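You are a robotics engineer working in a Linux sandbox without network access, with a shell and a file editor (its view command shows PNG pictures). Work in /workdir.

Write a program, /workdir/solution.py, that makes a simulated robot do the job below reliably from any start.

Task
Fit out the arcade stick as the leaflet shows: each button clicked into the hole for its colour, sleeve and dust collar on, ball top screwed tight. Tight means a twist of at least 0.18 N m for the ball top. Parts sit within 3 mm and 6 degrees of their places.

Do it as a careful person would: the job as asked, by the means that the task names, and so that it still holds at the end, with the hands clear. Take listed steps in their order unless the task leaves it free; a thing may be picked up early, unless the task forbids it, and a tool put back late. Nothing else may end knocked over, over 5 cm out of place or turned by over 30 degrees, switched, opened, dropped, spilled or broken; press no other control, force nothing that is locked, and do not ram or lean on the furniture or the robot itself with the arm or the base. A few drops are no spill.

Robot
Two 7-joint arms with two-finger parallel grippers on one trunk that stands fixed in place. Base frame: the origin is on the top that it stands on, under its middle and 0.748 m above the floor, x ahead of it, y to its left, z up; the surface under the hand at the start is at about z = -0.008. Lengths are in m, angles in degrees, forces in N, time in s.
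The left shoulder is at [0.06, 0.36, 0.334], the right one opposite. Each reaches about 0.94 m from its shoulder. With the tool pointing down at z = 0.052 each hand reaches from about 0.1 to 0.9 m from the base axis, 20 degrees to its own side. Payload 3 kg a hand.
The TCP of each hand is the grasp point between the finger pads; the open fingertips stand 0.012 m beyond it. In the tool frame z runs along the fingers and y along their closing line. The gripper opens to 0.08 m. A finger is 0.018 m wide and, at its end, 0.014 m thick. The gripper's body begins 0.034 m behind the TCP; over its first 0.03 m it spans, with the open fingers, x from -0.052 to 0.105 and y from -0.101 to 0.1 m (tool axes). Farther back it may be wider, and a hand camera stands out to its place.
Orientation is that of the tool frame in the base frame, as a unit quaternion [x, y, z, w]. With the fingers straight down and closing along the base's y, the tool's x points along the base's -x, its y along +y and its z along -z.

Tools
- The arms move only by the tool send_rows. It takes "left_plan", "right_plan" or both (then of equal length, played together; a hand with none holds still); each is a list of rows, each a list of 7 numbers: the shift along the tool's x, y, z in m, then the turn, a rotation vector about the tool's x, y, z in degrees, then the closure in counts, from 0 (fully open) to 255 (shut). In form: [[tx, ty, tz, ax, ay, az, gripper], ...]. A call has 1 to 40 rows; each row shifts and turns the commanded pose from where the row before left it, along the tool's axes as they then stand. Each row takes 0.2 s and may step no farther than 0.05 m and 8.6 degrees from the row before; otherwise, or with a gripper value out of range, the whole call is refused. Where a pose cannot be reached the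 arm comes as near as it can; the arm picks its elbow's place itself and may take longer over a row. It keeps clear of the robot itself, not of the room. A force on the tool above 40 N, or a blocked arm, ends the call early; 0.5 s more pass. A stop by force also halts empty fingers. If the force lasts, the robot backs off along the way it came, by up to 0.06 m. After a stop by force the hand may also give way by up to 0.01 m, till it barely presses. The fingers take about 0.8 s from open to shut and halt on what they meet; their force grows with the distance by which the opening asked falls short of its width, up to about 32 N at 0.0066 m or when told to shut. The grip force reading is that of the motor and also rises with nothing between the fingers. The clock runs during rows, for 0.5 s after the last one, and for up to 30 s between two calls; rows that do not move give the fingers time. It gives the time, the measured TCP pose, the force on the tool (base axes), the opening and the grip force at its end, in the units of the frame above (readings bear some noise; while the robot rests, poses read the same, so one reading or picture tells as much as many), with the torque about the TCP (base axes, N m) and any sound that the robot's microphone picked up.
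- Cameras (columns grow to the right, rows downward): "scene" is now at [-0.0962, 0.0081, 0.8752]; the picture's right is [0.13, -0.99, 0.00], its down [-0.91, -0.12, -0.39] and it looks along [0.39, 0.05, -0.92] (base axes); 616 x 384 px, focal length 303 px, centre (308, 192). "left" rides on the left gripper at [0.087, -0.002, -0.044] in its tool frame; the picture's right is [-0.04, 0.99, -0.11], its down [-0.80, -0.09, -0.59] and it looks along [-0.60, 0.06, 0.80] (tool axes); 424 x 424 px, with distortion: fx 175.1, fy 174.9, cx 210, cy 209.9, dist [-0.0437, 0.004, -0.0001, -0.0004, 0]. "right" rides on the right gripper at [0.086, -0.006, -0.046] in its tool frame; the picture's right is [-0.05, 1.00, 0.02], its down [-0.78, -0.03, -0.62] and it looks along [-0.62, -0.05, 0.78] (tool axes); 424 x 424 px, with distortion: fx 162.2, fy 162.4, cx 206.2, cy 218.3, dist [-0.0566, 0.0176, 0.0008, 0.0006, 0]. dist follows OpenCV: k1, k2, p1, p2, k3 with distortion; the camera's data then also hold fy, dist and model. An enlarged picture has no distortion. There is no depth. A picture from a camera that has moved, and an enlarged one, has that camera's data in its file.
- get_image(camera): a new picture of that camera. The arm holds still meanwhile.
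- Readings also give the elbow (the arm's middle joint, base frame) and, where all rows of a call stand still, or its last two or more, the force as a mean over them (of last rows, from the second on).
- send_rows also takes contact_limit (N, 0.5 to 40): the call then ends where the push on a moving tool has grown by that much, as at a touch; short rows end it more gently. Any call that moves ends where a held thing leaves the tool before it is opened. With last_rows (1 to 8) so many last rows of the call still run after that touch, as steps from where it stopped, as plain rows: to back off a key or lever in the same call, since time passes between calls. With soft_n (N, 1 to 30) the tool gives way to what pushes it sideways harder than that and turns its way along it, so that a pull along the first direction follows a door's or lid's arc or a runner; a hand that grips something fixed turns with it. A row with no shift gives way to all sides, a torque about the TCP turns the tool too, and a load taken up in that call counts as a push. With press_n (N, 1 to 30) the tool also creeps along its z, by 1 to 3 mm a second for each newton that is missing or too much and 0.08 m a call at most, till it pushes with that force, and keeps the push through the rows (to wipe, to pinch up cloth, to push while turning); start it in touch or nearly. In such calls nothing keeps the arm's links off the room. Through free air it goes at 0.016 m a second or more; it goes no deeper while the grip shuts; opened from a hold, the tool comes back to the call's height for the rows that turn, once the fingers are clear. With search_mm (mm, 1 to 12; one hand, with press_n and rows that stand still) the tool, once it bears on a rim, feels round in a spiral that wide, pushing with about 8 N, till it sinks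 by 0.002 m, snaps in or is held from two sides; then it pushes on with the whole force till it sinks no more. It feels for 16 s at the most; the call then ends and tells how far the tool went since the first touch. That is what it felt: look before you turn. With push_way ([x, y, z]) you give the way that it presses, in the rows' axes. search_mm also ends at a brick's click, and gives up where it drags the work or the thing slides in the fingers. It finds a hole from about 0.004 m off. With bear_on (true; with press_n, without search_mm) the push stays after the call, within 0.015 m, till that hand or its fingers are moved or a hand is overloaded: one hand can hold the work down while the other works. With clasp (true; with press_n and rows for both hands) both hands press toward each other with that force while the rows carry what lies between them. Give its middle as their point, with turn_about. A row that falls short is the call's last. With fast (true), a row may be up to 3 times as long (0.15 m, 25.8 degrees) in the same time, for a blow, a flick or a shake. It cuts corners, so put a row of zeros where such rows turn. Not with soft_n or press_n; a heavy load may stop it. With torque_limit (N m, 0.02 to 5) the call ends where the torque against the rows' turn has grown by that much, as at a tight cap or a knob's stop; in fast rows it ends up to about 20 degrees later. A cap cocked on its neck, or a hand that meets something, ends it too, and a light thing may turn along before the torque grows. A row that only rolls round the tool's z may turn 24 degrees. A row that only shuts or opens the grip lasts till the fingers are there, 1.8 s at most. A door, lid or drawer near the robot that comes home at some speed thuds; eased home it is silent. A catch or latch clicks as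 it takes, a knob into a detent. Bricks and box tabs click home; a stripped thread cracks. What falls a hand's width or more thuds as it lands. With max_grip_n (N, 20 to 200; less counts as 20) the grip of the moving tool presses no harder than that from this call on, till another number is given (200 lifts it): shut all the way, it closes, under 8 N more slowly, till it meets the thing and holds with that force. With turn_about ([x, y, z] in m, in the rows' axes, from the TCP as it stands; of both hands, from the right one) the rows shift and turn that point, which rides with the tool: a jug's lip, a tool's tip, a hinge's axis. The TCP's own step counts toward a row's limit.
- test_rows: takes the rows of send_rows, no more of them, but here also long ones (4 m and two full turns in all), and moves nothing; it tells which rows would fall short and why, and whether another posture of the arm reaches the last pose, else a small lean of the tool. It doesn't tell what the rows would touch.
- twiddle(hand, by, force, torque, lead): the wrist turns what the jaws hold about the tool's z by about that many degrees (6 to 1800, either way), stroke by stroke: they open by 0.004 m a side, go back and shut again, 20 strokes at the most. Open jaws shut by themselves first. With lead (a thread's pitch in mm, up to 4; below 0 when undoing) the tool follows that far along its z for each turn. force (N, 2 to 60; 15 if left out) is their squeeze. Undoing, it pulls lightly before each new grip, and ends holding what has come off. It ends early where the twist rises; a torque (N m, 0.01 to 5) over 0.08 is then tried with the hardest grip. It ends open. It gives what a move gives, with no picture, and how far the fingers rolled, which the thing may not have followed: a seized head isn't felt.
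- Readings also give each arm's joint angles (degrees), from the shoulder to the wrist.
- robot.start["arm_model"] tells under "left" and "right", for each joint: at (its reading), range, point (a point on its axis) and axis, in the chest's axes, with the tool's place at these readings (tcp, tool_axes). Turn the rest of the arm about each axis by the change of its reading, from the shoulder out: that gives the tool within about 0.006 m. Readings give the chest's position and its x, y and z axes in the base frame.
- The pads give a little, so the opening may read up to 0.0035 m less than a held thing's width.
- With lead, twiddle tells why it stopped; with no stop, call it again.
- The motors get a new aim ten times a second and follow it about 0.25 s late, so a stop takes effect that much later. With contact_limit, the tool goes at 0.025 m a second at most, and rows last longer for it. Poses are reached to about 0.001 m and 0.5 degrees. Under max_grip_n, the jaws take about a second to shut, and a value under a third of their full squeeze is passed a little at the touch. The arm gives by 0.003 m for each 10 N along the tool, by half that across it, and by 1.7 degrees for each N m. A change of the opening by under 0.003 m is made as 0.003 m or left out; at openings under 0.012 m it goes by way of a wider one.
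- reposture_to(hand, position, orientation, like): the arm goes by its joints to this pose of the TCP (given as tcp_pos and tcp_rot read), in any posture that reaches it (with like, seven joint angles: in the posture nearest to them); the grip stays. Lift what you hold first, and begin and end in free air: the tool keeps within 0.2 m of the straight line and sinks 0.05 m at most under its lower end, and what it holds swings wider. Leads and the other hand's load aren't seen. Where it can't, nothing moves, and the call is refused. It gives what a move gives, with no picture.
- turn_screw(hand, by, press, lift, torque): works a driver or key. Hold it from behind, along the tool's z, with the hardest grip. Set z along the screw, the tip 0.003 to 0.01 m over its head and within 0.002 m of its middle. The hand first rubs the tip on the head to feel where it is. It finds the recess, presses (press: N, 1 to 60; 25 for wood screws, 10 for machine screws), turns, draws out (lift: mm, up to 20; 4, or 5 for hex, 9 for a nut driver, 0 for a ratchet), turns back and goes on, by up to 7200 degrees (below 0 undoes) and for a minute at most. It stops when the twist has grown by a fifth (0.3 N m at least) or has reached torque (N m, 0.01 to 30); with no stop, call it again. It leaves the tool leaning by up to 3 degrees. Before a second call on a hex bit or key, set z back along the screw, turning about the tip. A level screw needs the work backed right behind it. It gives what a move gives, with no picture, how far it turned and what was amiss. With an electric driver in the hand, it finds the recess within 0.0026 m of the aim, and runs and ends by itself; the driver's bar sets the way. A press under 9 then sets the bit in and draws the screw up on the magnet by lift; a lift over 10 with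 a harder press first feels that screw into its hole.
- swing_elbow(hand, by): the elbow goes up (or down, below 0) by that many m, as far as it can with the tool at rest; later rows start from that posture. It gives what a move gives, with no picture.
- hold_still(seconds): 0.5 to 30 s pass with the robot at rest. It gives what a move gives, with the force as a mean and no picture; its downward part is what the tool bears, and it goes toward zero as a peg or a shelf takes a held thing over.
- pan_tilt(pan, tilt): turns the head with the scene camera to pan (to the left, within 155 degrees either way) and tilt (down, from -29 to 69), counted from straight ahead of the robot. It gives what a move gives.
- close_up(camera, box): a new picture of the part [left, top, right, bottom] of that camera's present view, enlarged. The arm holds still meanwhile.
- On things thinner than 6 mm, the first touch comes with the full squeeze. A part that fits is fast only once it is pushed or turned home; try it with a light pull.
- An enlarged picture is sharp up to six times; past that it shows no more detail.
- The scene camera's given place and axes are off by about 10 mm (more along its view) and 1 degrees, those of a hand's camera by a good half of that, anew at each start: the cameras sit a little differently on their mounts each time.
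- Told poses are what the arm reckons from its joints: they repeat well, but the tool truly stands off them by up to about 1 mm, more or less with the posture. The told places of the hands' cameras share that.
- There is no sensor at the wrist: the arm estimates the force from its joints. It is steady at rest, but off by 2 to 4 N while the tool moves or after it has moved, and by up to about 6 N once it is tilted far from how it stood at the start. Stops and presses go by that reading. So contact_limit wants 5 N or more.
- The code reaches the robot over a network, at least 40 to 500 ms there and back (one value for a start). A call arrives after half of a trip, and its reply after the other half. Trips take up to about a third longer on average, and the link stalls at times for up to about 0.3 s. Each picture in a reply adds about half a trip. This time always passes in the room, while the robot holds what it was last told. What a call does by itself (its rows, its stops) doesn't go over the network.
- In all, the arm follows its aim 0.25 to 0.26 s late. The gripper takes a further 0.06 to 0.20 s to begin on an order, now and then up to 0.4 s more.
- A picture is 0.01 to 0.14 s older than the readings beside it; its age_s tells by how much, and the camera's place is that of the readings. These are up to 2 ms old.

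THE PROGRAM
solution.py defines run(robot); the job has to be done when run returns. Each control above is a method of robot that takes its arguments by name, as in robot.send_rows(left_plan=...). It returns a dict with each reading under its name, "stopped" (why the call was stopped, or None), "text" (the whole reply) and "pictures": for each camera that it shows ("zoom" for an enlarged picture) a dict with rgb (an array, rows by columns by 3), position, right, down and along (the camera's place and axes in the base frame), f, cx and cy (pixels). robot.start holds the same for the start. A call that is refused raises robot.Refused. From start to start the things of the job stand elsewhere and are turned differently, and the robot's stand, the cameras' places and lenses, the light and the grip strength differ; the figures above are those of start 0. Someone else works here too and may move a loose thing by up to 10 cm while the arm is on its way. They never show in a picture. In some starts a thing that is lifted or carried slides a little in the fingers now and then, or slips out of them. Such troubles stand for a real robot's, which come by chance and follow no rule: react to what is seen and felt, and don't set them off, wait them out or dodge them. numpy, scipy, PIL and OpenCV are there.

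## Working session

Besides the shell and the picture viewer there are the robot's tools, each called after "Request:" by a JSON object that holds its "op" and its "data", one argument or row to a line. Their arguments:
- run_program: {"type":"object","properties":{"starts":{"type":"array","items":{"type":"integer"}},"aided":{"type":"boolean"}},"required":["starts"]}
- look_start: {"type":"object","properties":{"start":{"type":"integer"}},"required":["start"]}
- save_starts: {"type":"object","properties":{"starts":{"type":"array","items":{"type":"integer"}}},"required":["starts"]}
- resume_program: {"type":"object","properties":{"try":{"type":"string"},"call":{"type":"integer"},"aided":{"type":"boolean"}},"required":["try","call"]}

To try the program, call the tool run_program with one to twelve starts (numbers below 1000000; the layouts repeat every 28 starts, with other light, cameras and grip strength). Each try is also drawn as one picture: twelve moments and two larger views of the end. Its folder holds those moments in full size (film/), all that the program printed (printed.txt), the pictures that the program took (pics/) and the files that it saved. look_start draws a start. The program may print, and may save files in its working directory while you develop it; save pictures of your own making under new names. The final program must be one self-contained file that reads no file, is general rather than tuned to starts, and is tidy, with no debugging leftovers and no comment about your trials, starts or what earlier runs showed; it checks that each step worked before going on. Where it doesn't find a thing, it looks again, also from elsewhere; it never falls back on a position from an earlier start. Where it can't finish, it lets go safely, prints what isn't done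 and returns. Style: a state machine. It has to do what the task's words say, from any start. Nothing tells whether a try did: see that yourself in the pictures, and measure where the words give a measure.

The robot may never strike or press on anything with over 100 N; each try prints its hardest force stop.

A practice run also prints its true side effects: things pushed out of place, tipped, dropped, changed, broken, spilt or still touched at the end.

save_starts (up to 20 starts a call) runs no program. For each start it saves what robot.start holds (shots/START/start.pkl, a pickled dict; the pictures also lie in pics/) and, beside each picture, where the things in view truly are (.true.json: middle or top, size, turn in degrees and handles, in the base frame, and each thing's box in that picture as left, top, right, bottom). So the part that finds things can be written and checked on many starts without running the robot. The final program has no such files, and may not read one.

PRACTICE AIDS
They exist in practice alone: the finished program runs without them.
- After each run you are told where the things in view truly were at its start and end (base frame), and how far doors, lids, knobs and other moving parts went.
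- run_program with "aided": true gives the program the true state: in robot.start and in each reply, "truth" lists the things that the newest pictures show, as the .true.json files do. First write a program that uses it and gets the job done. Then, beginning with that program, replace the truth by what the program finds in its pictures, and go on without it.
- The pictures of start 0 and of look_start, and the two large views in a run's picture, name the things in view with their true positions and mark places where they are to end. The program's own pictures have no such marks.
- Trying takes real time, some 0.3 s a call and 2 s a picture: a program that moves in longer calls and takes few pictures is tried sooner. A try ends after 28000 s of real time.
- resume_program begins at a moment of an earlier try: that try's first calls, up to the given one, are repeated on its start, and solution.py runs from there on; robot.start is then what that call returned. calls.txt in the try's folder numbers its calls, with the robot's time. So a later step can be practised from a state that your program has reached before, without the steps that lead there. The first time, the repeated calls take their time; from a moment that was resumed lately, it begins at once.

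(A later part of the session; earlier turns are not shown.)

Request:
{"op": "run_program", "data": {
  "starts": [3],
  "aided": true
}}

```text
start 3: the program ran to its end; ended at 609 s after 523 calls; force stops 4, the hardest at 80 N; side effects: none; picture: runs/014_start3/film.png
truly, at the start (base frame, m): arcade stick case middle [0.311, 0.057, 0.038], turned -101.0 degrees; shaft sleeve middle [0.126, 0.171, 0.007], turned 100.0 degrees; dust collar middle [0.47, 0.132, -0.001], turned 45.0 degrees; red arcade button middle [0.12, 0.031, 0.008], turned -16.0 degrees; blue arcade button middle [0.161, -0.023, 0.008], turned 110.0 degrees; green arcade button middle [0.416, 0.237, 0.008], turned 36.0 degrees; yellow arcade button middle [0.46, -0.133, 0.008], turned -176.0 degrees; green arcade button middle [0.415, -0.26, 0.008], turned 162.0 degrees; yellow arcade button middle [0.077, -0.059, 0.008], turned -99.0 degrees; red arcade button middle [0.29, -0.208, 0.008], turned 152.0 degrees; blue arcade button middle [0.307, 0.263, 0.008], turned -151.0 degrees; ball top middle [0.429, -0.053, 0.011], turned -14.0 degrees; arcade stick leaflet middle [0.619, 0.051, 0.12], turned -91.0 degrees; dust filter middle [0.384, -0.335, -0.003], turned -90.0 degrees; white fan middle [0.378, -0.423, 0.001], turned -64.0 degrees; thumb nut middle [0.411, -0.472, 0.0], turned 128.0 degrees
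truly, at the end (base frame, m): arcade stick case middle [0.31, 0.057, 0.038], turned -101.0 degrees; shaft sleeve middle [0.126, 0.171, 0.007], turned 100.0 degrees; dust collar middle [0.47, 0.132, -0.001], turned 45.0 degrees; red arcade button middle [0.286, -0.016, 0.041], turned -30.0 degrees; blue arcade button middle [0.267, -0.053, 0.041], turned 115.0 degrees; green arcade button middle [0.328, -0.029, 0.041], turned 35.0 degrees; yellow arcade button middle [0.309, -0.066, 0.041], turned -172.0 degrees; green arcade button middle [0.415, -0.26, 0.008], turned 162.0 degrees; yellow arcade button middle [0.294, 0.026, 0.041], turned -42.0 degrees; red arcade button middle [0.33, 0.055, 0.041], turned 153.0 degrees; blue arcade button middle [0.336, 0.012, 0.041], turned -154.0 degrees; ball top middle [0.429, -0.053, 0.011], turned -14.0 degrees; second window handle middle [0.782, -0.174, 0.53], turned to 0.0 degrees (shut 0.0, open 90.0); second window sash middle [0.848, -0.283, 0.743], turned to 0.0 degrees (shut 0.0, open 80.0)
truly, parts that move: second window sash turns from 0 (shut) to 80 (open) degrees: 0 at the start, 0 to 0 on the way, 0 at the end; second window handle turns from 0 (shut) to 90 (open) degrees: 0 at the start, 0 to 0 on the way, 0 at the end
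[146] grasp: the fingers didn't get the blue button
[357] press: stopped in row 1 (left hand): the force on the tool passed its limit at 48 N (the readings are from after the stop); the commanded pose is now 
[382] grasp: the fingers didn't get the yellow button
[407] grasp: the fingers didn't get the yellow button
[433] grasp: stopped in row 3 (left hand): the held thing left the tool; the commanded pose is now the measured one
[457] grasp: the fingers didn't get the yellow button
[482] grasp: the fingers didn't get the yellow button
[508] grasp: the fingers didn't get the yellow button
[523] not done: yellow button in hole 6
[523] not done: green button in hole 5
[523] not done: sleeve
[523] not done: collar
[523] not done: ball top
left 5 real 456 s cpu 84
```

```bash
cd /workdir/dev; wc -l src/*.py; ls ../runs | tail -5
```

```text
   15 src/00_head.py
   42 src/10_maths.py
  106 src/20_kinematics.py
   58 src/30_view.py
  122 src/40_shapes.py
  119 src/50_fit.py
  194 src/55_find.py
   25 src/58_calibrate.py
  104 src/60_room.py
  180 src/65_arm.py
  135 src/70_plan.py
  115 src/75_grips.py
  445 src/80_job.py
 1660 total
012_start21
012_start22
012_start23
013_start3
014_start3
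```

```bash
cd /workdir/dev; cat src/80_job.py
```

```text
# ---------------------------------------------------------------- the job

Step = namedtuple("Step", "kind hole")

# yaw, pitch, distance, slant
CALIBRATION_VIEWS = [(0, 0, 0.24, 25), (-60, 25, 0.17, 40), (-130, 0, 0.17, 35), (-40, -20, 0.25, 15),
                     (40, 0, 0.16, 35), (90, 28, 0.24, 15), (150, 0, 0.17, 35)]
PRESS_FORCE = 28
TIGHTENING_TORQUE = 0.3
MOST_TRIES = 14


class Job:
    """The state machine: each state does one thing, checks it, and returns the next state."""

    def __init__(self, robot):
        self.rig = Rig(robot)
        self.arms = self.rig.arms
        self.room = Room([arm.chain.shoulder for arm in self.arms])
        self.steps = None
        self.arm = self.part = self.stance = self.overview = None
        self.last_seen = None
        self.avoided = []
        self.tries = 0

    def run(self):
        state = self.make_way
        while state:
            try:
                state = state()
            except Setback as setback:
                print(f"{state.__name__}: {setback}")
                self.tries += 1
                state = self.recover if self.tries <= MOST_TRIES else self.finish

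    @property
    def seat(self):
        return self.room.seat(*self.steps[0])

    # ------------------------------------------------------------ getting to know the place

    def make_way(self):
        """Raises both arms out of the scene camera's view."""
        for arm in self.arms:
            arm.move(np.array([*arm.position[:2], max(arm.position[2], 0.42)]), step=0.04)
        for arm in sorted(self.arms, key=lambda arm: arm.position[1] * arm.chain.side):
            arm.reposture(arm.parking())
        self.rig.act("pan_tilt", pan=0, tilt=66)
        return self.survey

    def survey(self):
        """Finds the case and reads the leaflet."""
        self.overview = self.rig.overview()
        self.room.case = find_case(Map(self.overview, CASE_HEIGHT), {})
        if not self.room.case:
            raise Setback("the case isn't in sight")
        self.read_room()
        return self.calibrate

    def calibrate(self):
        """Looks at the case from several sides to learn its size and how the cameras really sit."""
        room, sightings = self.room, [("scene", self.overview, self.room.case)]
        for arm in self.arms:
            self.use(arm)
            middle = room.case.place(HOLES.mean(0))
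            for wish in CALIBRATION_VIEWS:
                view = self.view_from(middle, 0.1, wish[0] - 45 * arm.chain.side, *wish[1:])
                seen = view and find_case(Map(view, middle[2], around(middle, 0.2)), {}, arm.fingers())
                if seen:
                    sightings.append((arm.name, view, seen))
                    middle[:2] = seen.place(HOLES.mean(0))[:2]
        fixes, case, error = adjust(sightings, room.case)
        if len(sightings) < 5 or error > 0.001:
            raise Setback("the views of the case don't agree")
        for arm in self.arms:
            arm.fix = fixes.get(arm.name, arm.fix)
        self.rig.scene_fix, room.case, room.doubt = fixes["scene"], case, 0.0
        self.overview = View(self.overview.picture, self.rig.scene_fix)
        colours = self.read_room()
        self.steps = [Step(f"{colours[hole]} button", hole) for hole in (3, 2, 1, 0, 7, 6, 5, 4)]
        self.steps += [Step(kind, None) for kind in ("sleeve", "collar", "ball top")]
        return self.choose

    def read_room(self):
        """Enters what the overview shows into the room; returns the colours that the leaflet gives the holes."""
        room = self.room
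        top = Map(self.overview, room.table)
        leaflet = find_leaflet(top)
        if not leaflet:
            raise Setback("the leaflet can't be read")
        colours, room.card = leaflet
        room.wall, room.other_mat = find_wall(top, room.card), find_other_mat(top)
        room.parts = find_parts(self.overview, room)
        return colours

    # ------------------------------------------------------------ fetching a part

    def choose(self):
        """Picks the part, the arm and the grip for the next step."""
        if not self.steps:
            return self.finish
        self.tries += 1
        if self.tries > MOST_TRIES:
            return self.finish
        options = []
        for part in [part for part in self.room.parts if part.kind == self.steps[0].kind]:
            takes, direct = plan_fetch(self.arms, self.room, part, self.seat)
            extra = 20 * (not direct) + 30 * (part.score < SURE)
            options += [(take.cost + extra + (take.arm is not self.arm) + self.dislike(take), take, part) for take in takes]
        if not options:
            return self.search
        _, self.stance, self.part = min(options, key=lambda option: option[0])
        return self.approach

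    def approach(self):
        """Goes over the part and sees where it is now."""
        arm, stance, room, expected = self.stance.arm, self.stance, self.room, self.part
        self.last_seen = expected.position
        self.use(arm)
        self.avoided.append(stance)
        self.travel(stance.joints)
        arm.set_opening(approach_opening(expected))
        view = arm.look(expected.position, 0.06)
        fresh = self.note_parts(view, expected.position, 0.07, expected)
        near = [part for part in fresh if part.kind == expected.kind and norm(part.position - expected.position) < 0.015]
        if not near:
            self.note_parts(arm.look(expected.position, 0.14), expected.position, 0.16)
            return self.choose
        self.part = near[0]
        low = grip_point(self.part, stance.rotation, room)
        planner = Planner(arm, room, arm.asked_opening, without=self.part)
        if self.part.axis @ expected.axis < 0.98 or planner.hand_gaps(planner.hand, low, stance.rotation).min() < 0.0005:
            return self.choose
        if not arm.can_reach(low, stance.rotation):
            return self.choose
        self.avoided.pop()
        self.stance = stance._replace(low=low, high=np.array([*low[:2], stance.high[2]]))
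        return self.grasp

    def grasp(self):
        """Lowers the fingers round the part, shuts them and lifts."""
        arm, stance, part = self.arm, self.stance, self.part
        over = part.position[2] + part.height / 2 + 0.006 - lowest_tip(stance.rotation)[2]
        arm.move(stance.high, stance.rotation)
        arm.move(np.array([*stance.low[:2], min(over, stance.high[2])]), stance.rotation, step=0.012)
        if arm.feel(stance.low, stance.rotation, step=0.003) and arm.position[2] > stance.low[2] + 0.002:
            self.avoided.append(stance)
            raise Setback(f"the hand met something on its way down to the {part.kind}")
        arm.set_opening(0)
        arm.send([arm.row()] * 2)
        if not part.scale * part.shape.width - 0.0045 < arm.opening < 2 * part.radius + 0.001:
            raise Setback(f"the fingers didn't get the {part.kind}")
        arm.hold(part)
        self.room.parts.remove(part)
        arm.move(stance.high, stance.rotation, step=0.012)
        return self.carry

    def search(self):
        """Looks for a missing part: from above, then with the hand cameras where it may be hidden."""
        room, kind = self.room, self.steps[0].kind
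        self.use(None)
        self.overview = self.rig.overview()
        self.follow_case(find_case(Map(self.overview, room.case.position[2]), room.case.fitted), self.overview)
        room.parts = find_parts(self.overview, room)
        x, y = np.meshgrid(np.arange(-0.06, FARTHEST, 0.025), np.arange(-0.4, 0.8, 0.025))
        cells = np.stack([x.ravel(), y.ravel(), np.full(x.size, room.table + 0.008)], 1)
        cells = cells[distances(cells, room.furniture() + room.work()[1:2]).min(1) > 0.005]
        screens = room.work()[1:2] + [solid for arm in self.arms for solid in arm.solids(arm.joints)]
        middle = room.case.position if self.last_seen is None else self.last_seen
        chance = np.where(room.in_sight(self.overview.origin, cells, screens), 0.03, 1.0)
        chance *= np.exp(-(norm(cells - middle) / 0.3) ** 2)
        for _ in range(16):
            if any(part.kind == kind and part.score >= SURE for part in room.parts):
                break
            cell = cells[np.argmax(np.exp(-(norm(cells[:, None] - cells) / 0.08) ** 2) @ chance * chance ** 0.3)]
            chance[norm(cells - cell) < 0.03] *= 0.1
            towards_case = np.degrees(np.arctan2(*(room.case.position - cell)[1::-1]))
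            for arm in sorted(self.arms, key=lambda arm: abs(norm((cell - arm.chain.shoulder)[:2]) - 0.55)):
                self.use(arm)
                view = self.view_from(cell, 0.13, towards_case, 0, 0.22, 20)
                if view:
                    self.note_parts(view, cell, 0.17)
                    seen = view.holds(view.project(cells), 25) & room.in_sight(view.origin, cells, screens[:1])
                    chance[seen & (norm(cells - cell) < 0.13)] *= 0.01
                    break
        return self.choose

    # ------------------------------------------------------------ fitting a part

    def carry(self):
        """Brings the part over its seat, if this grip can seat it."""
        arm = self.arm
        if not self.check_grip() or abs(arm.held.axis[1]) > 0.06:
            return self.set_down
        places = seating_stances(arm, self.room, arm.held, self.seat)
        return self.insert if self.bring(places) else self.set_down

    def insert(self):
        """Lines the part up with its seat by sight, lowers it by touch and lets go."""
        arm, room, rotation = self.arm, self.room, self.stance.rotation
        planned = self.seat.position
        self.look_at_case(self.seat.position)
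        if norm(self.seat.position - planned) > 0.006:
            return self.carry
        seat, entry = self.seat, entry_height(self.seat, room)
        for gap in (0.005, 0.002):
            if not self.check_grip() or (rotation @ arm.held.axis)[2] < np.cos(np.radians(2.5)):
                arm.move(self.stance.high, rotation)
                self.tries += 1
                return self.carry
            aim = np.array([*seat.position[:2], entry + gap]) - rotation @ arm.held.foot
            arm.move(np.array([*aim[:2], arm.position[2] - 0.001]), rotation)
            arm.move(aim, rotation, step=0.005, within=0.0004, contact_limit=10)
        low = release_point(arm.held, seat, rotation, room)
        arm.feel(low - 0.003 * UP * (seat.shape is BALL), rotation)
        if arm.carried().foot[2] > entry - 0.003 and seat.shape is not BALL:
            self.feel_in()
        self.let_go()
        return self.check_seat

    def feel_in(self):
        """Searches for the seat with a part that has come to bear on its rim."""
        arm = self.arm
        arm.send([arm.row()] * 3, press_n=8, search_mm=3, push_way=(-UP @ arm.rotation).tolist())

    def check_seat(self):
        """Sees whether the part has come to rest in its seat."""
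        seat, room = self.seat, self.room
        rise = {BUTTON: UNCLICKED, BALL: seat.scale * (SHAFT_HEIGHT - SHAFT_SHOULDER)}.get(seat.shape, 0)
        if not self.sees_at(seat.moved(rise * UP)):
            raise Setback(f"the {seat.kind} isn't in its seat")
        return {BUTTON: self.press, BALL: self.screw}.get(seat.shape, self.tick_off)

    def press(self):
        """Pushes the button home with the shut fingers."""
        arm, room, seat = self.arm, self.room, self.seat
        crown = seat.position + UP * seat.height / 2
        arm.set_opening(0)
        planner = Planner(arm, room, 0)
        for pitches in PITCH_TIERS:
            if self.bring(stances(planner, pitches, lambda rotation: crown - lowest_tip(rotation), arm.position[2])):
                break
        else:
            raise Setback("the button can't be reached for pressing")
        stance = self.stance
        arm.move(stance.low + UP * (UNCLICKED + 0.003), stance.rotation, step=0.008, contact_limit=10)
        arm.feel(stance.low - 0.002 * UP, stance.rotation)
        arm.send([arm.row()] * 10, press_n=PRESS_FORCE, push_way=(-UP @ arm.rotation).tolist())
        clicked = "snap" in self.rig.readings["text"]
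        arm.move(stance.high, stance.rotation, step=0.01)
        if not clicked:
            raise Setback("the button didn't click")
        return self.tick_off

    def screw(self):
        """Turns the ball top on, stroke by stroke, till it resists."""
        return self.finish

    def tick_off(self):
        kind, hole = self.steps.pop(0)
        if hole is None:
            self.room.on_shaft.append(kind)
        else:
            self.room.case.fitted[hole] = KINDS[kind][1]
        self.room.wanted[kind] -= 1
        self.tries, self.avoided, self.last_seen = 0, [], None
        print(f"fitted: {kind}")
        return self.choose

    def set_down(self):
        """Stands the part on a free spot, as upright as the hand can, to take it anew."""
        arm, room, held = self.arm, self.room, self.arm.held
        planner = Planner(arm, room, approach_opening(held))
        wished = upright_pitch(held)
        pitches = sorted({float(np.clip(wished, -limit / 2, limit)) for limit in range(10, 70, 6)}, key=abs)[::-1]
        for pitch, spot in itertools.product(pitches, free_spots(room, arm.position)[:24:2]):
            def aim(rotation):
                turned = held.moved(0, rotation)
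                return spot + UP * turned.depth() - turned.position

            places = stances(planner, [pitch], aim, room.case.position[2] + CARRY_HEIGHT, range(0, 360, 30))
            standing = Part(held.kind, held.scale, spot + UP * held.height / 2)
            if places and plan_fetch(self.arms, room, standing, self.seat)[1] and self.bring(places):
                break
        else:
            raise Setback(f"there is no place to set the {held.kind} down")
        if not arm.feel(self.stance.low + 0.012 * UP, self.stance.rotation, step=0.004):
            arm.feel(self.stance.low, self.stance.rotation)
        self.let_go()
        standing.score = SURE
        room.parts.append(standing)
        return self.choose

    # ------------------------------------------------------------ trouble and the end

    def recover(self):
        """Gets the hand up and clear, and finds out what has become of the part."""
        arm, room = self.arm, self.room
        if self.steps is None:
            self.arm = None
            return self.make_way
        if arm is None:
            return self.choose
        arm.send([arm.row()] * 2)
        if arm.held and arm.opening < 0.6 * arm.held.shape.width:
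            self.last_seen, arm.held = arm.position, None
        if not arm.held and arm.opening > 0.003:
            arm.set_opening(max(arm.asked_opening, arm.opening + 0.008))
        arm.move(np.array([*arm.position[:2], max(arm.position[2], room.case.position[2] + CARRY_HEIGHT)]), step=0.01)
        if arm.held:
            return self.carry
        return self.search

    def finish(self):
        """Lets go, takes the hands away and tells what isn't done."""
        try:
            self.use(None)
        except Setback as setback:
            print(f"finish: {setback}")
        if self.steps is None:
            print("not done: nothing was fitted")
        for kind, hole in self.steps or []:
            print(f"not done: {kind}" + ("" if hole is None else f" in hole {hole + 1}"))

    # ------------------------------------------------------------ moving

    def use(self, arm):
        """Makes an arm the working one, after the other has been parked."""
        if self.arm and self.arm is not arm:
            self.travel(self.arm.parking())
        self.arm = arm

    def travel(self, joints):
        """Takes the working arm to a posture by a clear way."""
        for posture in Planner(self.arm, self.room, self.arm.opening).route(self.arm.joints, joints):
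            self.arm.reposture(posture)

    def bring(self, places):
        """Takes the hand over one of the stances, in straight lines if it can; returns whether it got there."""
        arm = self.arm
        planner = Planner(arm, self.room, arm.opening)
        places = sorted(places, key=lambda place: place.cost + self.dislike(place) + angle_between(place.rotation, arm.rotation) / 90)
        for place, rise in itertools.product([place for place in places if place.cost < places[0].cost + 2][:6], (0, 0.035, 0.1)):
            level = max(arm.position[2], place.high[2]) + rise
            poses = [(np.array([*arm.position[:2], level]), arm.rotation), (np.array([*place.high[:2], level]), place.rotation),
                     (place.high, place.rotation)]
            run = planner.slide(arm.joints, poses)
            if run is not None and planner.strain(arm.chain.follow(run[-1:], place.low, place.rotation)[0])[0] < 1.5 + planner.strain(place.joints[None])[0]:
                for position, rotation in poses:
                    if norm(position - arm.position) > 0.003 or angle_between(rotation, arm.rotation) > 2:
                        arm.move(position, rotation)
                break
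        else:
            if not places:
                return False
            place = places[0]
            self.travel(place.joints)
        self.stance = place
        if not arm.can_reach(place.low, place.rotation):
            self.avoided.append(place)
            raise Setback("the arm can't go down there")
        return True

    def dislike(self, stance):
        """Extra cost for stances like those that have failed in this step."""
        return 4 * sum(other.arm is stance.arm and norm(other.low - stance.low) < 0.02
                       and angle_between(other.rotation, stance.rotation) < 25 for other in self.avoided)

    def let_go(self):
        arm = self.arm
        self.last_seen = arm.position
        arm.set_opening(arm.opening + 0.008)
        arm.held = None
        arm.move(self.stance.high, self.stance.rotation, step=0.01)

    # ------------------------------------------------------------ looking

    def view_from(self, point, radius, *wish):
        """A close-up of a point from about the wished side, or None if the working arm can't see it."""
        joints = Planner(self.arm, self.room, FULL_OPENING).viewpoint(point + UP * (0.005 + self.room.doubt), *wish)
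        if joints is None:
            return None
        self.travel(joints)
        return self.arm.look(point, radius)

    def note_parts(self, view, middle, radius, expected=None):
        """Brings the room's parts up to date with a hand camera's view; returns those that it shows."""
        room = self.room
        fresh = find_parts(view, room, around(middle, radius), self.arm.fingers(), expected)
        old = [part for part in room.parts if part is not expected]

        def trust(part):
            if part in fresh:
                return part.score + (part.score >= SURE)
            return part.score - 0.3 * (norm(part.position - middle) < 0.7 * radius)

        room.parts = surest(fresh + old, room.wanted, trust)
        return [part for part in room.parts if part in fresh]

    def look_at_case(self, point):
        """Measures the case anew near a point, and looks farther if it has been moved."""
        arm, case = self.arm, self.room.case
        point = np.array([*point[:2], case.position[2]])
        seen = fit(arm.look(point, 0.085), case, CASE_SLACK, (0.005, 0.002, 0.001), arm.fingers())
        if seen.score > 0.55:
            self.room.case = seen
            return
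        view = arm.look(point, 0.25)
        if not self.follow_case(find_case(Map(view, point[2], around(point, 0.3)), case.fitted, arm.fingers()), view):
            raise Setback("the case isn't where it was")

    def follow_case(self, seen, view):
        """Takes over the place of the case as it was seen; returns whether it was seen."""
        case = self.room.case
        if seen and norm(seen.rim() - case.rim())[:2].max() > 0.004:
            moved = copy.copy(case)
            moved.position = view.on_level(view.project(seen.position), case.position[2])
            moved.axes = spin(UP, np.arctan2(seen.axes[1, 0], seen.axes[0, 0]))
            self.room.case = fit(view, moved, CASE_SLACK, (0.005, 0.002, 0.001))
        return seen is not None

    def check_grip(self):
        """Sees how the part sits in the fingers now; returns whether that could be made out."""
        arm = self.arm
        if arm.opening < 0.6 * arm.held.shape.width:
            raise Setback(f"the {arm.held.kind} has left the fingers")
        part, hiders = arm.carried(), arm.fingers()
        view = arm.look(part.position, 0.032)
        best = fit(view, part, (0.0003, 0.0005, 0.0005, 0.2, 0.2, 0), (0.0015, 0.001), hiders, arm.rotation)
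        slid = fit(view, part, (0.003, 0.0007, 0.004, 1, 6, 1), (0.01, 0.004, 0.002, 0.001, 0.001), hiders, arm.rotation)
        if slid.score > best.score + 0.1:
            best = slid
        if best.score > 0.55:
            arm.hold(best)
        return best.score > 0.55

    def sees_at(self, part):
        """Whether the hand camera sees a part close to where it is said to be."""
        view = self.arm.look(part.position, 0.035)
        seen = fit(view, part, (0.0005, 0.0005, 0.002, 0.5, 0.5, 0), (0.004, 0.002, 0.001), self.arm.fingers())
        return seen.score > 0.55 and norm(seen.position - part.position) < 0.0022


def run(robot):
    Job(robot).run()
```

```bash
cd /workdir/dev; cat src/00_head.py src/10_maths.py src/20_kinematics.py src/30_view.py src/40_shapes.py src/50_fit.py
```

```text
"""Fits out the arcade stick: eight buttons, then sleeve, dust collar and ball top.

The job is a state machine (class Job, at the end). Before it come the tools that it uses:
the arms' kinematics, the fitting of outlines in pictures, a model of the room and a planner.
"""
import copy
import functools
import itertools
from collections import namedtuple

import cv2
import numpy as np
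from scipy.optimize import least_squares
from scipy.sparse.csgraph import dijkstra
from scipy.spatial.transform import Rotation
# ---------------------------------------------------------------- small maths

UP = np.array([0.0, 0.0, 1.0])
FINGERS_DOWN = np.diag([-1.0, 1.0, -1.0])


def dot(a, b):
    return np.sum(a * b, axis=-1)


def norm(a):
    return np.linalg.norm(a, axis=-1)


def unit(a):
    a = np.asarray(a, float)
    return a / np.maximum(norm(a), 1e-12)[..., None]


def wrap(degrees):
    return (degrees + 180.0) % 360.0 - 180.0


def apply(R, v):
    return (R @ np.asarray(v)[..., None])[..., 0]


def spin(axis, radians):
    """Rotation matrices about one unit axis."""
    K = np.cross(np.eye(3), axis)
    angle = np.asarray(radians)[..., None, None]
    return np.eye(3) + np.sin(angle) * K + (1 - np.cos(angle)) * (K @ K)


def angle_between(a, b):
    """Degrees between two orientations."""
    return np.degrees(Rotation.from_matrix(a.T @ b).magnitude())


def tool_down(yaw, pitch=0.0):
    """Fingers down, the hand camera facing yaw; pitch leans the hand about its closing line."""
    return spin(UP, np.radians(yaw)) @ spin([0, 1, 0], np.radians(pitch)) @ FINGERS_DOWN
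# ---------------------------------------------------------------- kinematics


def turn_between(axis, a, b):
    """Angle in radians about the axis that takes a towards b."""
    return np.arctan2(dot(np.cross(a, b), axis), dot(a, b) - dot(a, axis) * dot(b, axis))


def two_turns(first, second, a, b, sign):
    """Angles (s, t) with spin(first, s) spin(second, t) a = b, for square axes; NaN if none."""
    p, q = dot(b, first), dot(a, second)
    with np.errstate(invalid="ignore"):
        r = sign * np.sqrt(dot(a, a) - p * p - q * q)
    mid = p[..., None] * first + q[..., None] * second + r[..., None] * np.cross(first, second)
    return turn_between(first, mid, b), turn_between(second, a, mid)


class Chain:
    """Joint geometry of one arm, with spheres that cover its links."""

    def __init__(self, start, hand):
        model = start["arm_model"][hand]
        chest, axes = np.array(start["chest position"]), np.array(start["chest axes"])
        self.at = np.array(model["at"])
        self.limits = np.array(model["range"])
        self.points = chest + np.array(model["point"]) @ axes
        self.axes = unit(np.array(model["axis"]) @ axes)
        self.tcp = chest + np.array(model["tcp"]) @ axes
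        self.tool = Rotation.from_matrix((np.array(model["tool_axes"]) @ axes).T).as_matrix()
        self.shoulder = self.points[1]
        self.side = np.sign(self.shoulder[1])

        top, elbow, wrist, flange = self.points[[2, 3, 5, 6]]
        upper = unit(top - self.shoulder)
        fore = self.axes[4] * np.sign(self.axes[4] @ (wrist - elbow))
        strut, down = -self.side * self.axes[5], self.tool[:, 2]
        balls = [(1, self.shoulder + s * self.axes[1], 0.062) for s in (-0.075, 0.075)]
        balls += [(2, self.shoulder + s * upper, 0.064) for s in (0.1, 0.17, 0.24)]
        balls += [(3, elbow + s * self.axes[3], 0.06) for s in (-0.06, 0.0, 0.06)]
        balls += [(3, wrist - s * fore, 0.062) for s in (0.32, 0.26, 0.2)]
        balls += [(4, wrist - s * fore + 0.08 * strut, 0.042) for s in (0.16, 0.11, 0.06)]
        balls += [(4, wrist + 0.07 * strut, 0.062), (5, wrist, 0.056)]
        balls += [(5, flange - s * down, 0.052) for s in (0.15, 0.11, 0.07, 0.03)]
        self.ball_link = np.array([b[0] for b in balls])
        self.ball_centre = np.array([b[1] for b in balls])
        self.ball_radius = np.array([b[2] for b in balls])

    def links(self, q):
        """Rigid motions (R, t) of the seven links for joint angles q (..., 7)."""
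        angles = np.radians(np.asarray(q) - self.at)
        R, t, turns, shifts = np.eye(3), np.zeros(3), [], []
        for i in range(7):
            joint = spin(self.axes[i], angles[..., i])
            t = t + apply(R, self.points[i] - apply(joint, self.points[i]))
            R = R @ joint
            turns.append(R)
            shifts.append(t)
        return np.stack(turns, -3), np.stack(shifts, -2)

    def forward(self, q):
        """TCP, tool axes and the centres of the link spheres."""
        R, t = self.links(q)
        balls = apply(R[..., self.ball_link, :, :], self.ball_centre) + t[..., self.ball_link, :]
        return apply(R[..., 6, :, :], self.tcp) + t[..., 6, :], R[..., 6, :, :] @ self.tool, balls

    def margin(self, q):
        """Degrees left to the nearest end of each joint."""
        return np.minimum(q - self.limits[:, 0], self.limits[:, 1] - q)

    def postures(self, position, rotation, step=4.0):
        """All postures that reach a pose, sampled along the last joint."""
        a, s, elbow, wrist = self.axes, self.shoulder, self.points[3], self.points[5]
        last = np.radians(np.arange(*self.limits[6], step) - self.at[6])
        turn = rotation @ self.tool.T
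        R = turn @ spin(a[6], -last)
        flange = position + turn @ (self.points[6] - self.tcp)
        reach = flange + apply(R, wrist - self.points[6]) - s
        u, v = wrist - elbow, s - elbow
        with np.errstate(invalid="ignore"):
            bend = np.arccos((u @ u + v @ v - dot(reach, reach)) / (2 * norm(u) * norm(v)))
        q4 = turn_between(a[3], u, v) - bend
        to_shoulder = elbow + apply(spin(a[3], -q4), v) - wrist
        found = []
        for wrist_sign, shoulder_sign in itertools.product((1, -1), repeat=2):
            q5, q6 = two_turns(a[4], a[5], -apply(R.swapaxes(-1, -2), reach), to_shoulder, wrist_sign)
            S = R @ spin(a[5], -q6) @ spin(a[4], -q5) @ spin(a[3], -q4)
            q1, q2 = two_turns(a[0], a[1], np.broadcast_to(a[2], reach.shape), apply(S, a[2]), shoulder_sign)
            q3 = turn_between(a[2], a[3], apply(spin(a[1], -q2) @ spin(a[0], -q1) @ S, a[3]))
            found.append(np.stack([q1, q2, q3, q4, q5, q6, last], -1))
        middle = self.limits.mean(1)
        q = middle + wrap(np.degrees(np.concatenate(found)) + self.at - middle)
        return q[np.all(self.margin(q) > 3, axis=1)]

    def follow(self, q, position, rotation, steps=6):
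        """Posture that least joint motion leads to from q (..., 7), and the distance left."""
        q = np.array(q, float)
        for share in [1 / n for n in range(steps, 0, -1)] + [1, 1]:
            R, t = self.links(q)
            axes, points = apply(R, self.axes), apply(R, self.points) + t
            tcp = apply(R[..., 6, :, :], self.tcp) + t[..., 6, :]
            miss = rotation @ (R[..., 6, :, :] @ self.tool).swapaxes(-1, -2)
            error = np.concatenate([position - tcp, Rotation.from_matrix(miss).as_rotvec()], -1)
            J = np.concatenate([np.cross(axes, tcp[..., None, :] - points), axes], -1)
            gain = np.linalg.solve(J.swapaxes(-1, -2) @ J + 1e-5 * np.eye(6), error[..., None])
            q = q + share * np.degrees(J @ gain)[..., 0]
        return q, norm(position - self.forward(q)[0])
# ---------------------------------------------------------------- pictures


class View:
    """An undistorted picture with its camera; fix is a correction of the camera's mount."""

    def __init__(self, picture, fix=(0.0,) * 6):
        self.picture = picture
        self.f = picture["f"]
        self.centre = np.array([picture["cx"], picture["cy"]]) - 0.5
        self.size = np.array(picture["rgb"].shape[1::-1])
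        told = np.stack([picture["right"], picture["down"], picture["along"]], 1)
        self.origin = picture["position"] + told @ fix[:3]
        self.axes = told @ Rotation.from_rotvec(fix[3:]).as_matrix()

    def smooth(self):
        return cv2.GaussianBlur(self.picture["rgb"].astype(np.float32), (0, 0), 0.7)

    def project(self, points):
        local = (points - self.origin) @ self.axes
        return self.centre + self.f * local[..., :2] / np.maximum(local[..., 2:], 1e-3)

    def ray(self, pixels):
        flat = (np.asarray(pixels, float) - self.centre) / self.f
        return unit(np.concatenate([flat, np.ones_like(flat[..., :1])], -1) @ self.axes.T)

    def on_level(self, pixels, z):
        ray = self.ray(pixels)
        return self.origin + ray * (z - self.origin[2]) / np.minimum(ray[..., 2:], -1e-3)

    def pixel_size(self, points):
        return np.maximum((points - self.origin) @ self.axes[:, 2], 1e-3) / self.f

    def holds(self, pixels, border=1):
        return np.all((pixels >= border) & (pixels < self.size - 1 - border), axis=-1)


def stitch(tiles):
    """One picture from enlargements that were taken from one place."""
    f = tiles[0]["f"]
    corners = [(-np.array([t["cx"], t["cy"]]) * f / t["f"], f / t["f"]) for t in tiles]
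    low = np.min([corner for corner, _ in corners], 0)
    high = np.max([c + s * np.array(t["rgb"].shape[1::-1]) for (c, s), t in zip(corners, tiles)], 0)
    width, height = (high - low).astype(int)
    rgb = np.full((height, width, 3), 128, np.uint8)
    for (corner, scale), tile in zip(corners, tiles):
        shift = corner - low + (scale - 1) / 2
        place = np.array([[scale, 0, shift[0]], [0, scale, shift[1]]])
        inside = cv2.warpAffine(np.ones(tile["rgb"].shape[:2], np.uint8), place, (width, height)) > 0
        rgb[inside] = cv2.warpAffine(tile["rgb"], place, (width, height), borderMode=cv2.BORDER_REPLICATE)[inside]
    return dict(tiles[0], rgb=rgb, cx=-low[0], cy=-low[1])


def sample(image, pixels):
    """Bilinear values of an image at an array (rows, columns, 2) of pixels."""
    at = pixels.astype(np.float32)
    return cv2.remap(image, at[..., 0], at[..., 1], cv2.INTER_LINEAR, borderMode=cv2.BORDER_REPLICATE)
# ---------------------------------------------------------------- the kit
# Sizes are nominal; the kit's scale is measured on the case.

HUES = {"red": 357.0, "yellow": 42.0, "green": 130.0, "blue": 219.0, "purple": 271.0}
COLOURS = ("red", "yellow", "green", "blue")

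CASE_HALF = np.array([0.145, 0.088])
CASE_HEIGHT = 0.05
CASE_CORNER = 0.014
HOLE_RADIUS = 0.015
FAR_ROW = np.array([(-0.0018, 0.0188, 0), (0.037, 0.0316, 0), (0.077, 0.0316, 0), (0.1148, 0.0206, 0)])
HOLES = np.concatenate([FAR_ROW, FAR_ROW + (-0.005, -0.042, 0)])
STRIPE = np.array([(x, y, 0) for x in (-0.1175, 0.028) for y in (-0.0663, -0.0609)])
SHAFT = np.array([-0.088, 0.0, 0.0])
SHAFT_RADIUS = 0.0045
SHAFT_SHOULDER = 0.026
SHAFT_HEIGHT = 0.034
BUTTON_BODY = 0.018
UNCLICKED = 0.0013


def circle(radius, count=48):
    angle = (np.arange(count) + 0.5) * 2 * np.pi / count
    return radius * np.stack([np.cos(angle), np.sin(angle), 0 * angle], 1)


class Shape:
    """A body of revolution, made of convex pieces that are given as rings (radius, height).

    rims are the sharp rings on its end faces, rests the tilts other than upright that it can lie at;
    width and grip_height tell the jaws' gap and the TCP's height when it is taken.
    """

    def __init__(self, pieces, rims, rests, width, grip_height):
        self.rims, self.rests, self.width, self.grip_height = rims, rests, width, grip_height
        self.rings = np.concatenate(pieces)
        self.radius, self.height = self.rings.max(0)
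        self.pieces = [np.concatenate([circle(r) + h * UP for r, h in piece]) for piece in pieces]


BUTTON = Shape([[(0.0131, 0), (0.0147, 0.0024), (0.0147, BUTTON_BODY)],
                [(0.0166, BUTTON_BODY), (0.0166, 0.0202), (0.0153, 0.0212)],
                [(0.012, 0.0212), (0.012, 0.0258), (0.006, 0.0273)]],
               rims=[(0.012, 0.0258)], rests=[83, 180], width=0.0332, grip_height=0.0253)
SLEEVE = Shape([[(0.0068, 0), (0.0068, 0.0256)]],
               rims=[(0.0049, 0), (0.0049, 0.0256)], rests=[90], width=0.0136, grip_height=0.0235)
COLLAR = Shape([[(0.019, 0), (0.019, 0.002)], [(0.0108, 0.002), (0.0108, 0.011)]],
               rims=[(0.0072, 0), (0.0072, 0.011), (0.0108, 0.011)], rests=[180], width=0.0216, grip_height=0.016)
BALL = Shape([[(0.0175 * np.sin(a), 0.0153 - 0.0175 * np.cos(a)) for a in np.linspace(0.507, 3.1, 24)]],
             rims=[(0.0033, 0)], rests=[], width=0.035, grip_height=0.019)
KINDS = {**{f"{colour} button": (BUTTON, colour) for colour in COLOURS},
         "sleeve": (SLEEVE, "dark"), "collar": (COLLAR, "dark"), "ball top": (BALL, "purple")}


class Part:
    """A loose part; its frame has z along the axis and the origin in the middle."""

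    least_share = 0.55

    def __init__(self, kind, scale, position, axes=np.eye(3)):
        self.kind, self.scale, self.position, self.axes = kind, scale, np.array(position), axes
        self.shape, self.look = KINDS[kind]
        self.radius, self.height = scale * self.shape.radius, scale * self.shape.height
        self.score = 0.0

    @property
    def axis(self):
        return self.axes[:, 2]

    @property
    def tilt(self):
        return np.degrees(np.arccos(np.clip(self.axis[2], -1, 1)))

    @property
    def foot(self):
        return self.position - self.axis * self.height / 2

    def depth(self):
        """How far its lowest point is under its middle."""
        radius, height = self.scale * self.shape.rings.T
        return np.max(radius * norm(self.axis[:2]) - (height - self.height / 2) * self.axis[2])

    def pieces(self):
        return [(self.foot + self.scale * piece @ self.axes.T, self.look) for piece in self.shape.pieces]

    def marks(self, eye):
        """The rims that face an eye."""
        rims = [(self.foot + self.scale * (circle(r) + h * UP) @ self.axes.T, h) for r, h in self.shape.rims]
        return [(rim, "rim") for rim, h in rims if unit(eye - rim[0]) @ self.axis * (1 if h else -1) > 0.3]

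    def moved(self, shift, turn=np.eye(3)):
        """The same part after a turn about the origin and a shift."""
        return Part(self.kind, self.scale, shift + turn @ self.position, turn @ self.axes)


class Case:
    """The case; its frame lies in the plate, x from the shaft to the holes."""

    least_share = 0.2

    def __init__(self, position, axes, scale):
        self.position, self.axes, self.scale = position, axes, scale
        self.fitted = {}
        self.score = 0.0

    def place(self, nominal):
        return self.position + self.scale * np.asarray(nominal) @ self.axes.T

    def rim(self):
        corners = circle(CASE_CORNER, 24)
        return self.place(corners + np.sign(corners) * [*(CASE_HALF - CASE_CORNER), 0])

    def covers(self, point, border=0.0):
        return np.all(np.abs((point - self.position) @ self.axes)[:2] < self.scale * CASE_HALF + border)

    def pieces(self):
        return [(self.place(piece + HOLES[index] - BUTTON_BODY * UP), colour)
                for index, colour in self.fitted.items() for piece in BUTTON.pieces[1:]]

    def marks(self, eye):
        holes = [circle(HOLE_RADIUS) + hole for index, hole in enumerate(HOLES) if index not in self.fitted]
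        return [(self.rim(), "light"), (self.place(STRIPE), "dark")] + [(self.place(hole), "hole") for hole in holes]
# ---------------------------------------------------------------- fitting outlines

QUARTER_TURN = np.array([[0.0, -1.0], [1.0, 0.0]])


def likeness(rgb, look):
    """How much colours resemble a look; it drops by 1 or more across a clear border."""
    rgb = np.asarray(rgb, np.float32)
    if look not in HUES:
        return np.log(rgb.max(-1) + 4) * (2.5 if look == "light" else -2.5)
    angles = np.radians(HUES[look] - np.array([0, 120, 240], np.float32))
    along, across = rgb @ np.cos(angles), rgb @ np.sin(angles)
    return 4 * np.maximum(along - 0.8 * np.abs(across), 0) / (rgb.max(-1) + 8)


def hull(pixels):
    """Indices of the convex hull and the outward normals of its sides."""
    index = cv2.convexHull(pixels.astype(np.float32), returnPoints=False)[:, 0]
    return index, unit(np.roll(pixels[index], -1, 0) - pixels[index]) @ QUARTER_TURN


def inside(pixels, cloud, border):
    if np.any(pixels.min(0) > cloud.max(0) + border) or np.any(pixels.max(0) < cloud.min(0) - border):
        return np.zeros(len(pixels), bool)
    index, normals = hull(cloud)
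    return np.all(pixels @ normals.T - dot(cloud[index], normals) < border, axis=1)


def outline(view, body, hiders):
    """Visible points of a body's outline as (points, normals, look), and their share of the whole."""
    pieces, marks = body.pieces(), body.marks(view.origin)
    clouds = [view.project(points) for points, _ in pieces + marks]
    hiders = [view.project(points) for points in hiders]
    runs, whole = [], 0
    for number, ((points, look), cloud) in enumerate(zip(pieces + marks, clouds)):
        index, normals = hull(cloud)
        corners = points[index]
        sides = np.roll(corners, -1, 0) - corners
        ends = np.cumsum(norm(sides))
        at = np.linspace(0, ends[-1], int(150 * np.sqrt(ends[-1])), endpoint=False)
        side = np.searchsorted(ends, at, "right")
        spots = corners[side] + sides[side] - unit(sides[side]) * (ends[side] - at)[:, None]
        pixels, keep = view.project(spots), np.ones(len(spots), bool)
        for other in clouds[:len(pieces)]:
            if number < len(pieces) and other is not cloud:
                keep &= ~inside(pixels, other, 0.5)
        whole += keep.sum()
        keep &= view.holds(pixels, 4)
        for other in hiders:
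            keep &= ~inside(pixels, other, 3)
        if keep.any():
            runs.append((spots[keep], normals[side][keep], look))
    return runs, sum(len(run[0]) for run in runs) / whole


def edge_peaks(view, points, normals, look, steps):
    """Along each normal, the strength of every edge that suits the look, and its offset in pixels."""
    steps = np.arange(steps[0] - 3, steps[-1] + 3.1, 0.5)
    lines = view.project(points)[:, None] + normals[:, None] * steps[:, None]
    along = normals[:, None] @ QUARTER_TURN * 0.0009 / np.median(view.pixel_size(points))
    profile = np.mean([sample(view.smooth, lines + s * along) for s in np.linspace(-1, 1, 7)], 0)
    slope = norm(profile[:, 6:-4] - profile[:, 4:-6])
    before, here, after = slope[:, :-2], slope[:, 1:-1], slope[:, 2:]
    strength = here * ((here > before) & (here >= after) & (here > 1.2 + 0.025 * profile[:, 6:-6].max(-1)))
    if look != "rim":
        like = likeness(profile, look)
        strength *= np.clip(like[:, 1:-11] - like[:, 11:-1] + 0.3, 0, 1)
    strength /= strength.max(1, keepdims=True) + 1e-6
    if look == "hole":
        strength = (strength > 0.45) * (np.cumsum(strength[:, ::-1] > 0.45, 1)[:, ::-1] == 1) * 1.0
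    bend = np.minimum(before - 2 * here + after, -1e-6)
    return strength, steps[6:-6] + np.clip(0.25 * (before - after) / bend, -0.25, 0.25)


def best_shift(strength, normals, span, blur):
    """The shift in the picture that lays the most of an outline on edges."""
    support = cv2.dilate(np.sqrt(strength), np.ones((1, 2 * int(blur) + 1), np.uint8))
    support = cv2.GaussianBlur(support, (0, 1), blur)
    grid = np.linspace(-span, span, 2 * int(span / blur) + 1)
    shifts = np.stack(np.meshgrid(grid, grid), -1).reshape(-1, 2)
    shifts = shifts[norm(shifts) <= span]
    votes = np.take_along_axis(support, np.rint(2 * (normals @ shifts.T + span)).astype(int), 1).mean(0)
    return shifts[np.argmax(votes - 0.03 * norm(shifts) / span)]


def fit(view, body, slack, reaches, hiders=(), frame=np.eye(3)):
    """A copy of the body moved onto its outline in the view, scored by the share of it that is matched.

    slack tells how far it may be off: three shifts (m) and three turns (degrees) in the frame's axes.
    """
    start, body = body, copy.copy(body)
    slack = np.array([*slack[:3], *np.radians(slack[3:])])
    moved = np.zeros(6)
    for reach in reaches:
        runs, share = outline(view, body, hiders)
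        if share < 0.15:
            body.score = 0.0
            break
        points, normals = (np.concatenate([run[i] for run in runs]) for i in (0, 1))
        size = view.pixel_size(points)
        noise, span = 0.00015 + 0.5 * size, np.ceil(reach / np.median(size)) + 1
        strength, offsets = map(np.concatenate, zip(*[edge_peaks(view, *run, (-span, span)) for run in runs]))
        expected = normals @ best_shift(strength, normals, span, max(1.0, np.median(noise / size)))
        nearness = np.exp(-2 * ((offsets - expected[:, None]) / min(span, 0.003 / np.median(size))) ** 2)
        pick = np.arange(len(points)), np.argmax(strength * nearness, 1)
        edge, found = view.project(points) + normals * offsets[pick][:, None], strength[pick] > 0
        planes = unit(np.cross(view.ray(edge), view.ray(edge + normals @ QUARTER_TURN)))
        gap = dot(planes, points - view.origin)
        J = np.hstack([planes @ frame, np.cross(points - body.position, planes) @ frame]) * slack
        miss = (offsets[pick] - expected) * size
        for width in np.geomspace(min(reach, 0.002), 0.0003, 5):
            weight = found / (1 + (miss / np.maximum(width, noise)) ** 2) ** 2 / (1.5 * noise) ** 2
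            step = -np.linalg.solve(J.T * weight @ J + np.eye(6), J.T * weight @ gap + moved)
            miss = gap + J @ step
        moved += step
        body.position = start.position + frame @ (moved * slack)[:3]
        body.axes = Rotation.from_rotvec(frame @ (moved * slack)[3:]).as_matrix() @ start.axes
        body.score = np.mean(found & (np.abs(miss) < 2 * noise)) * min(1.0, share / body.least_share)
    return body
```

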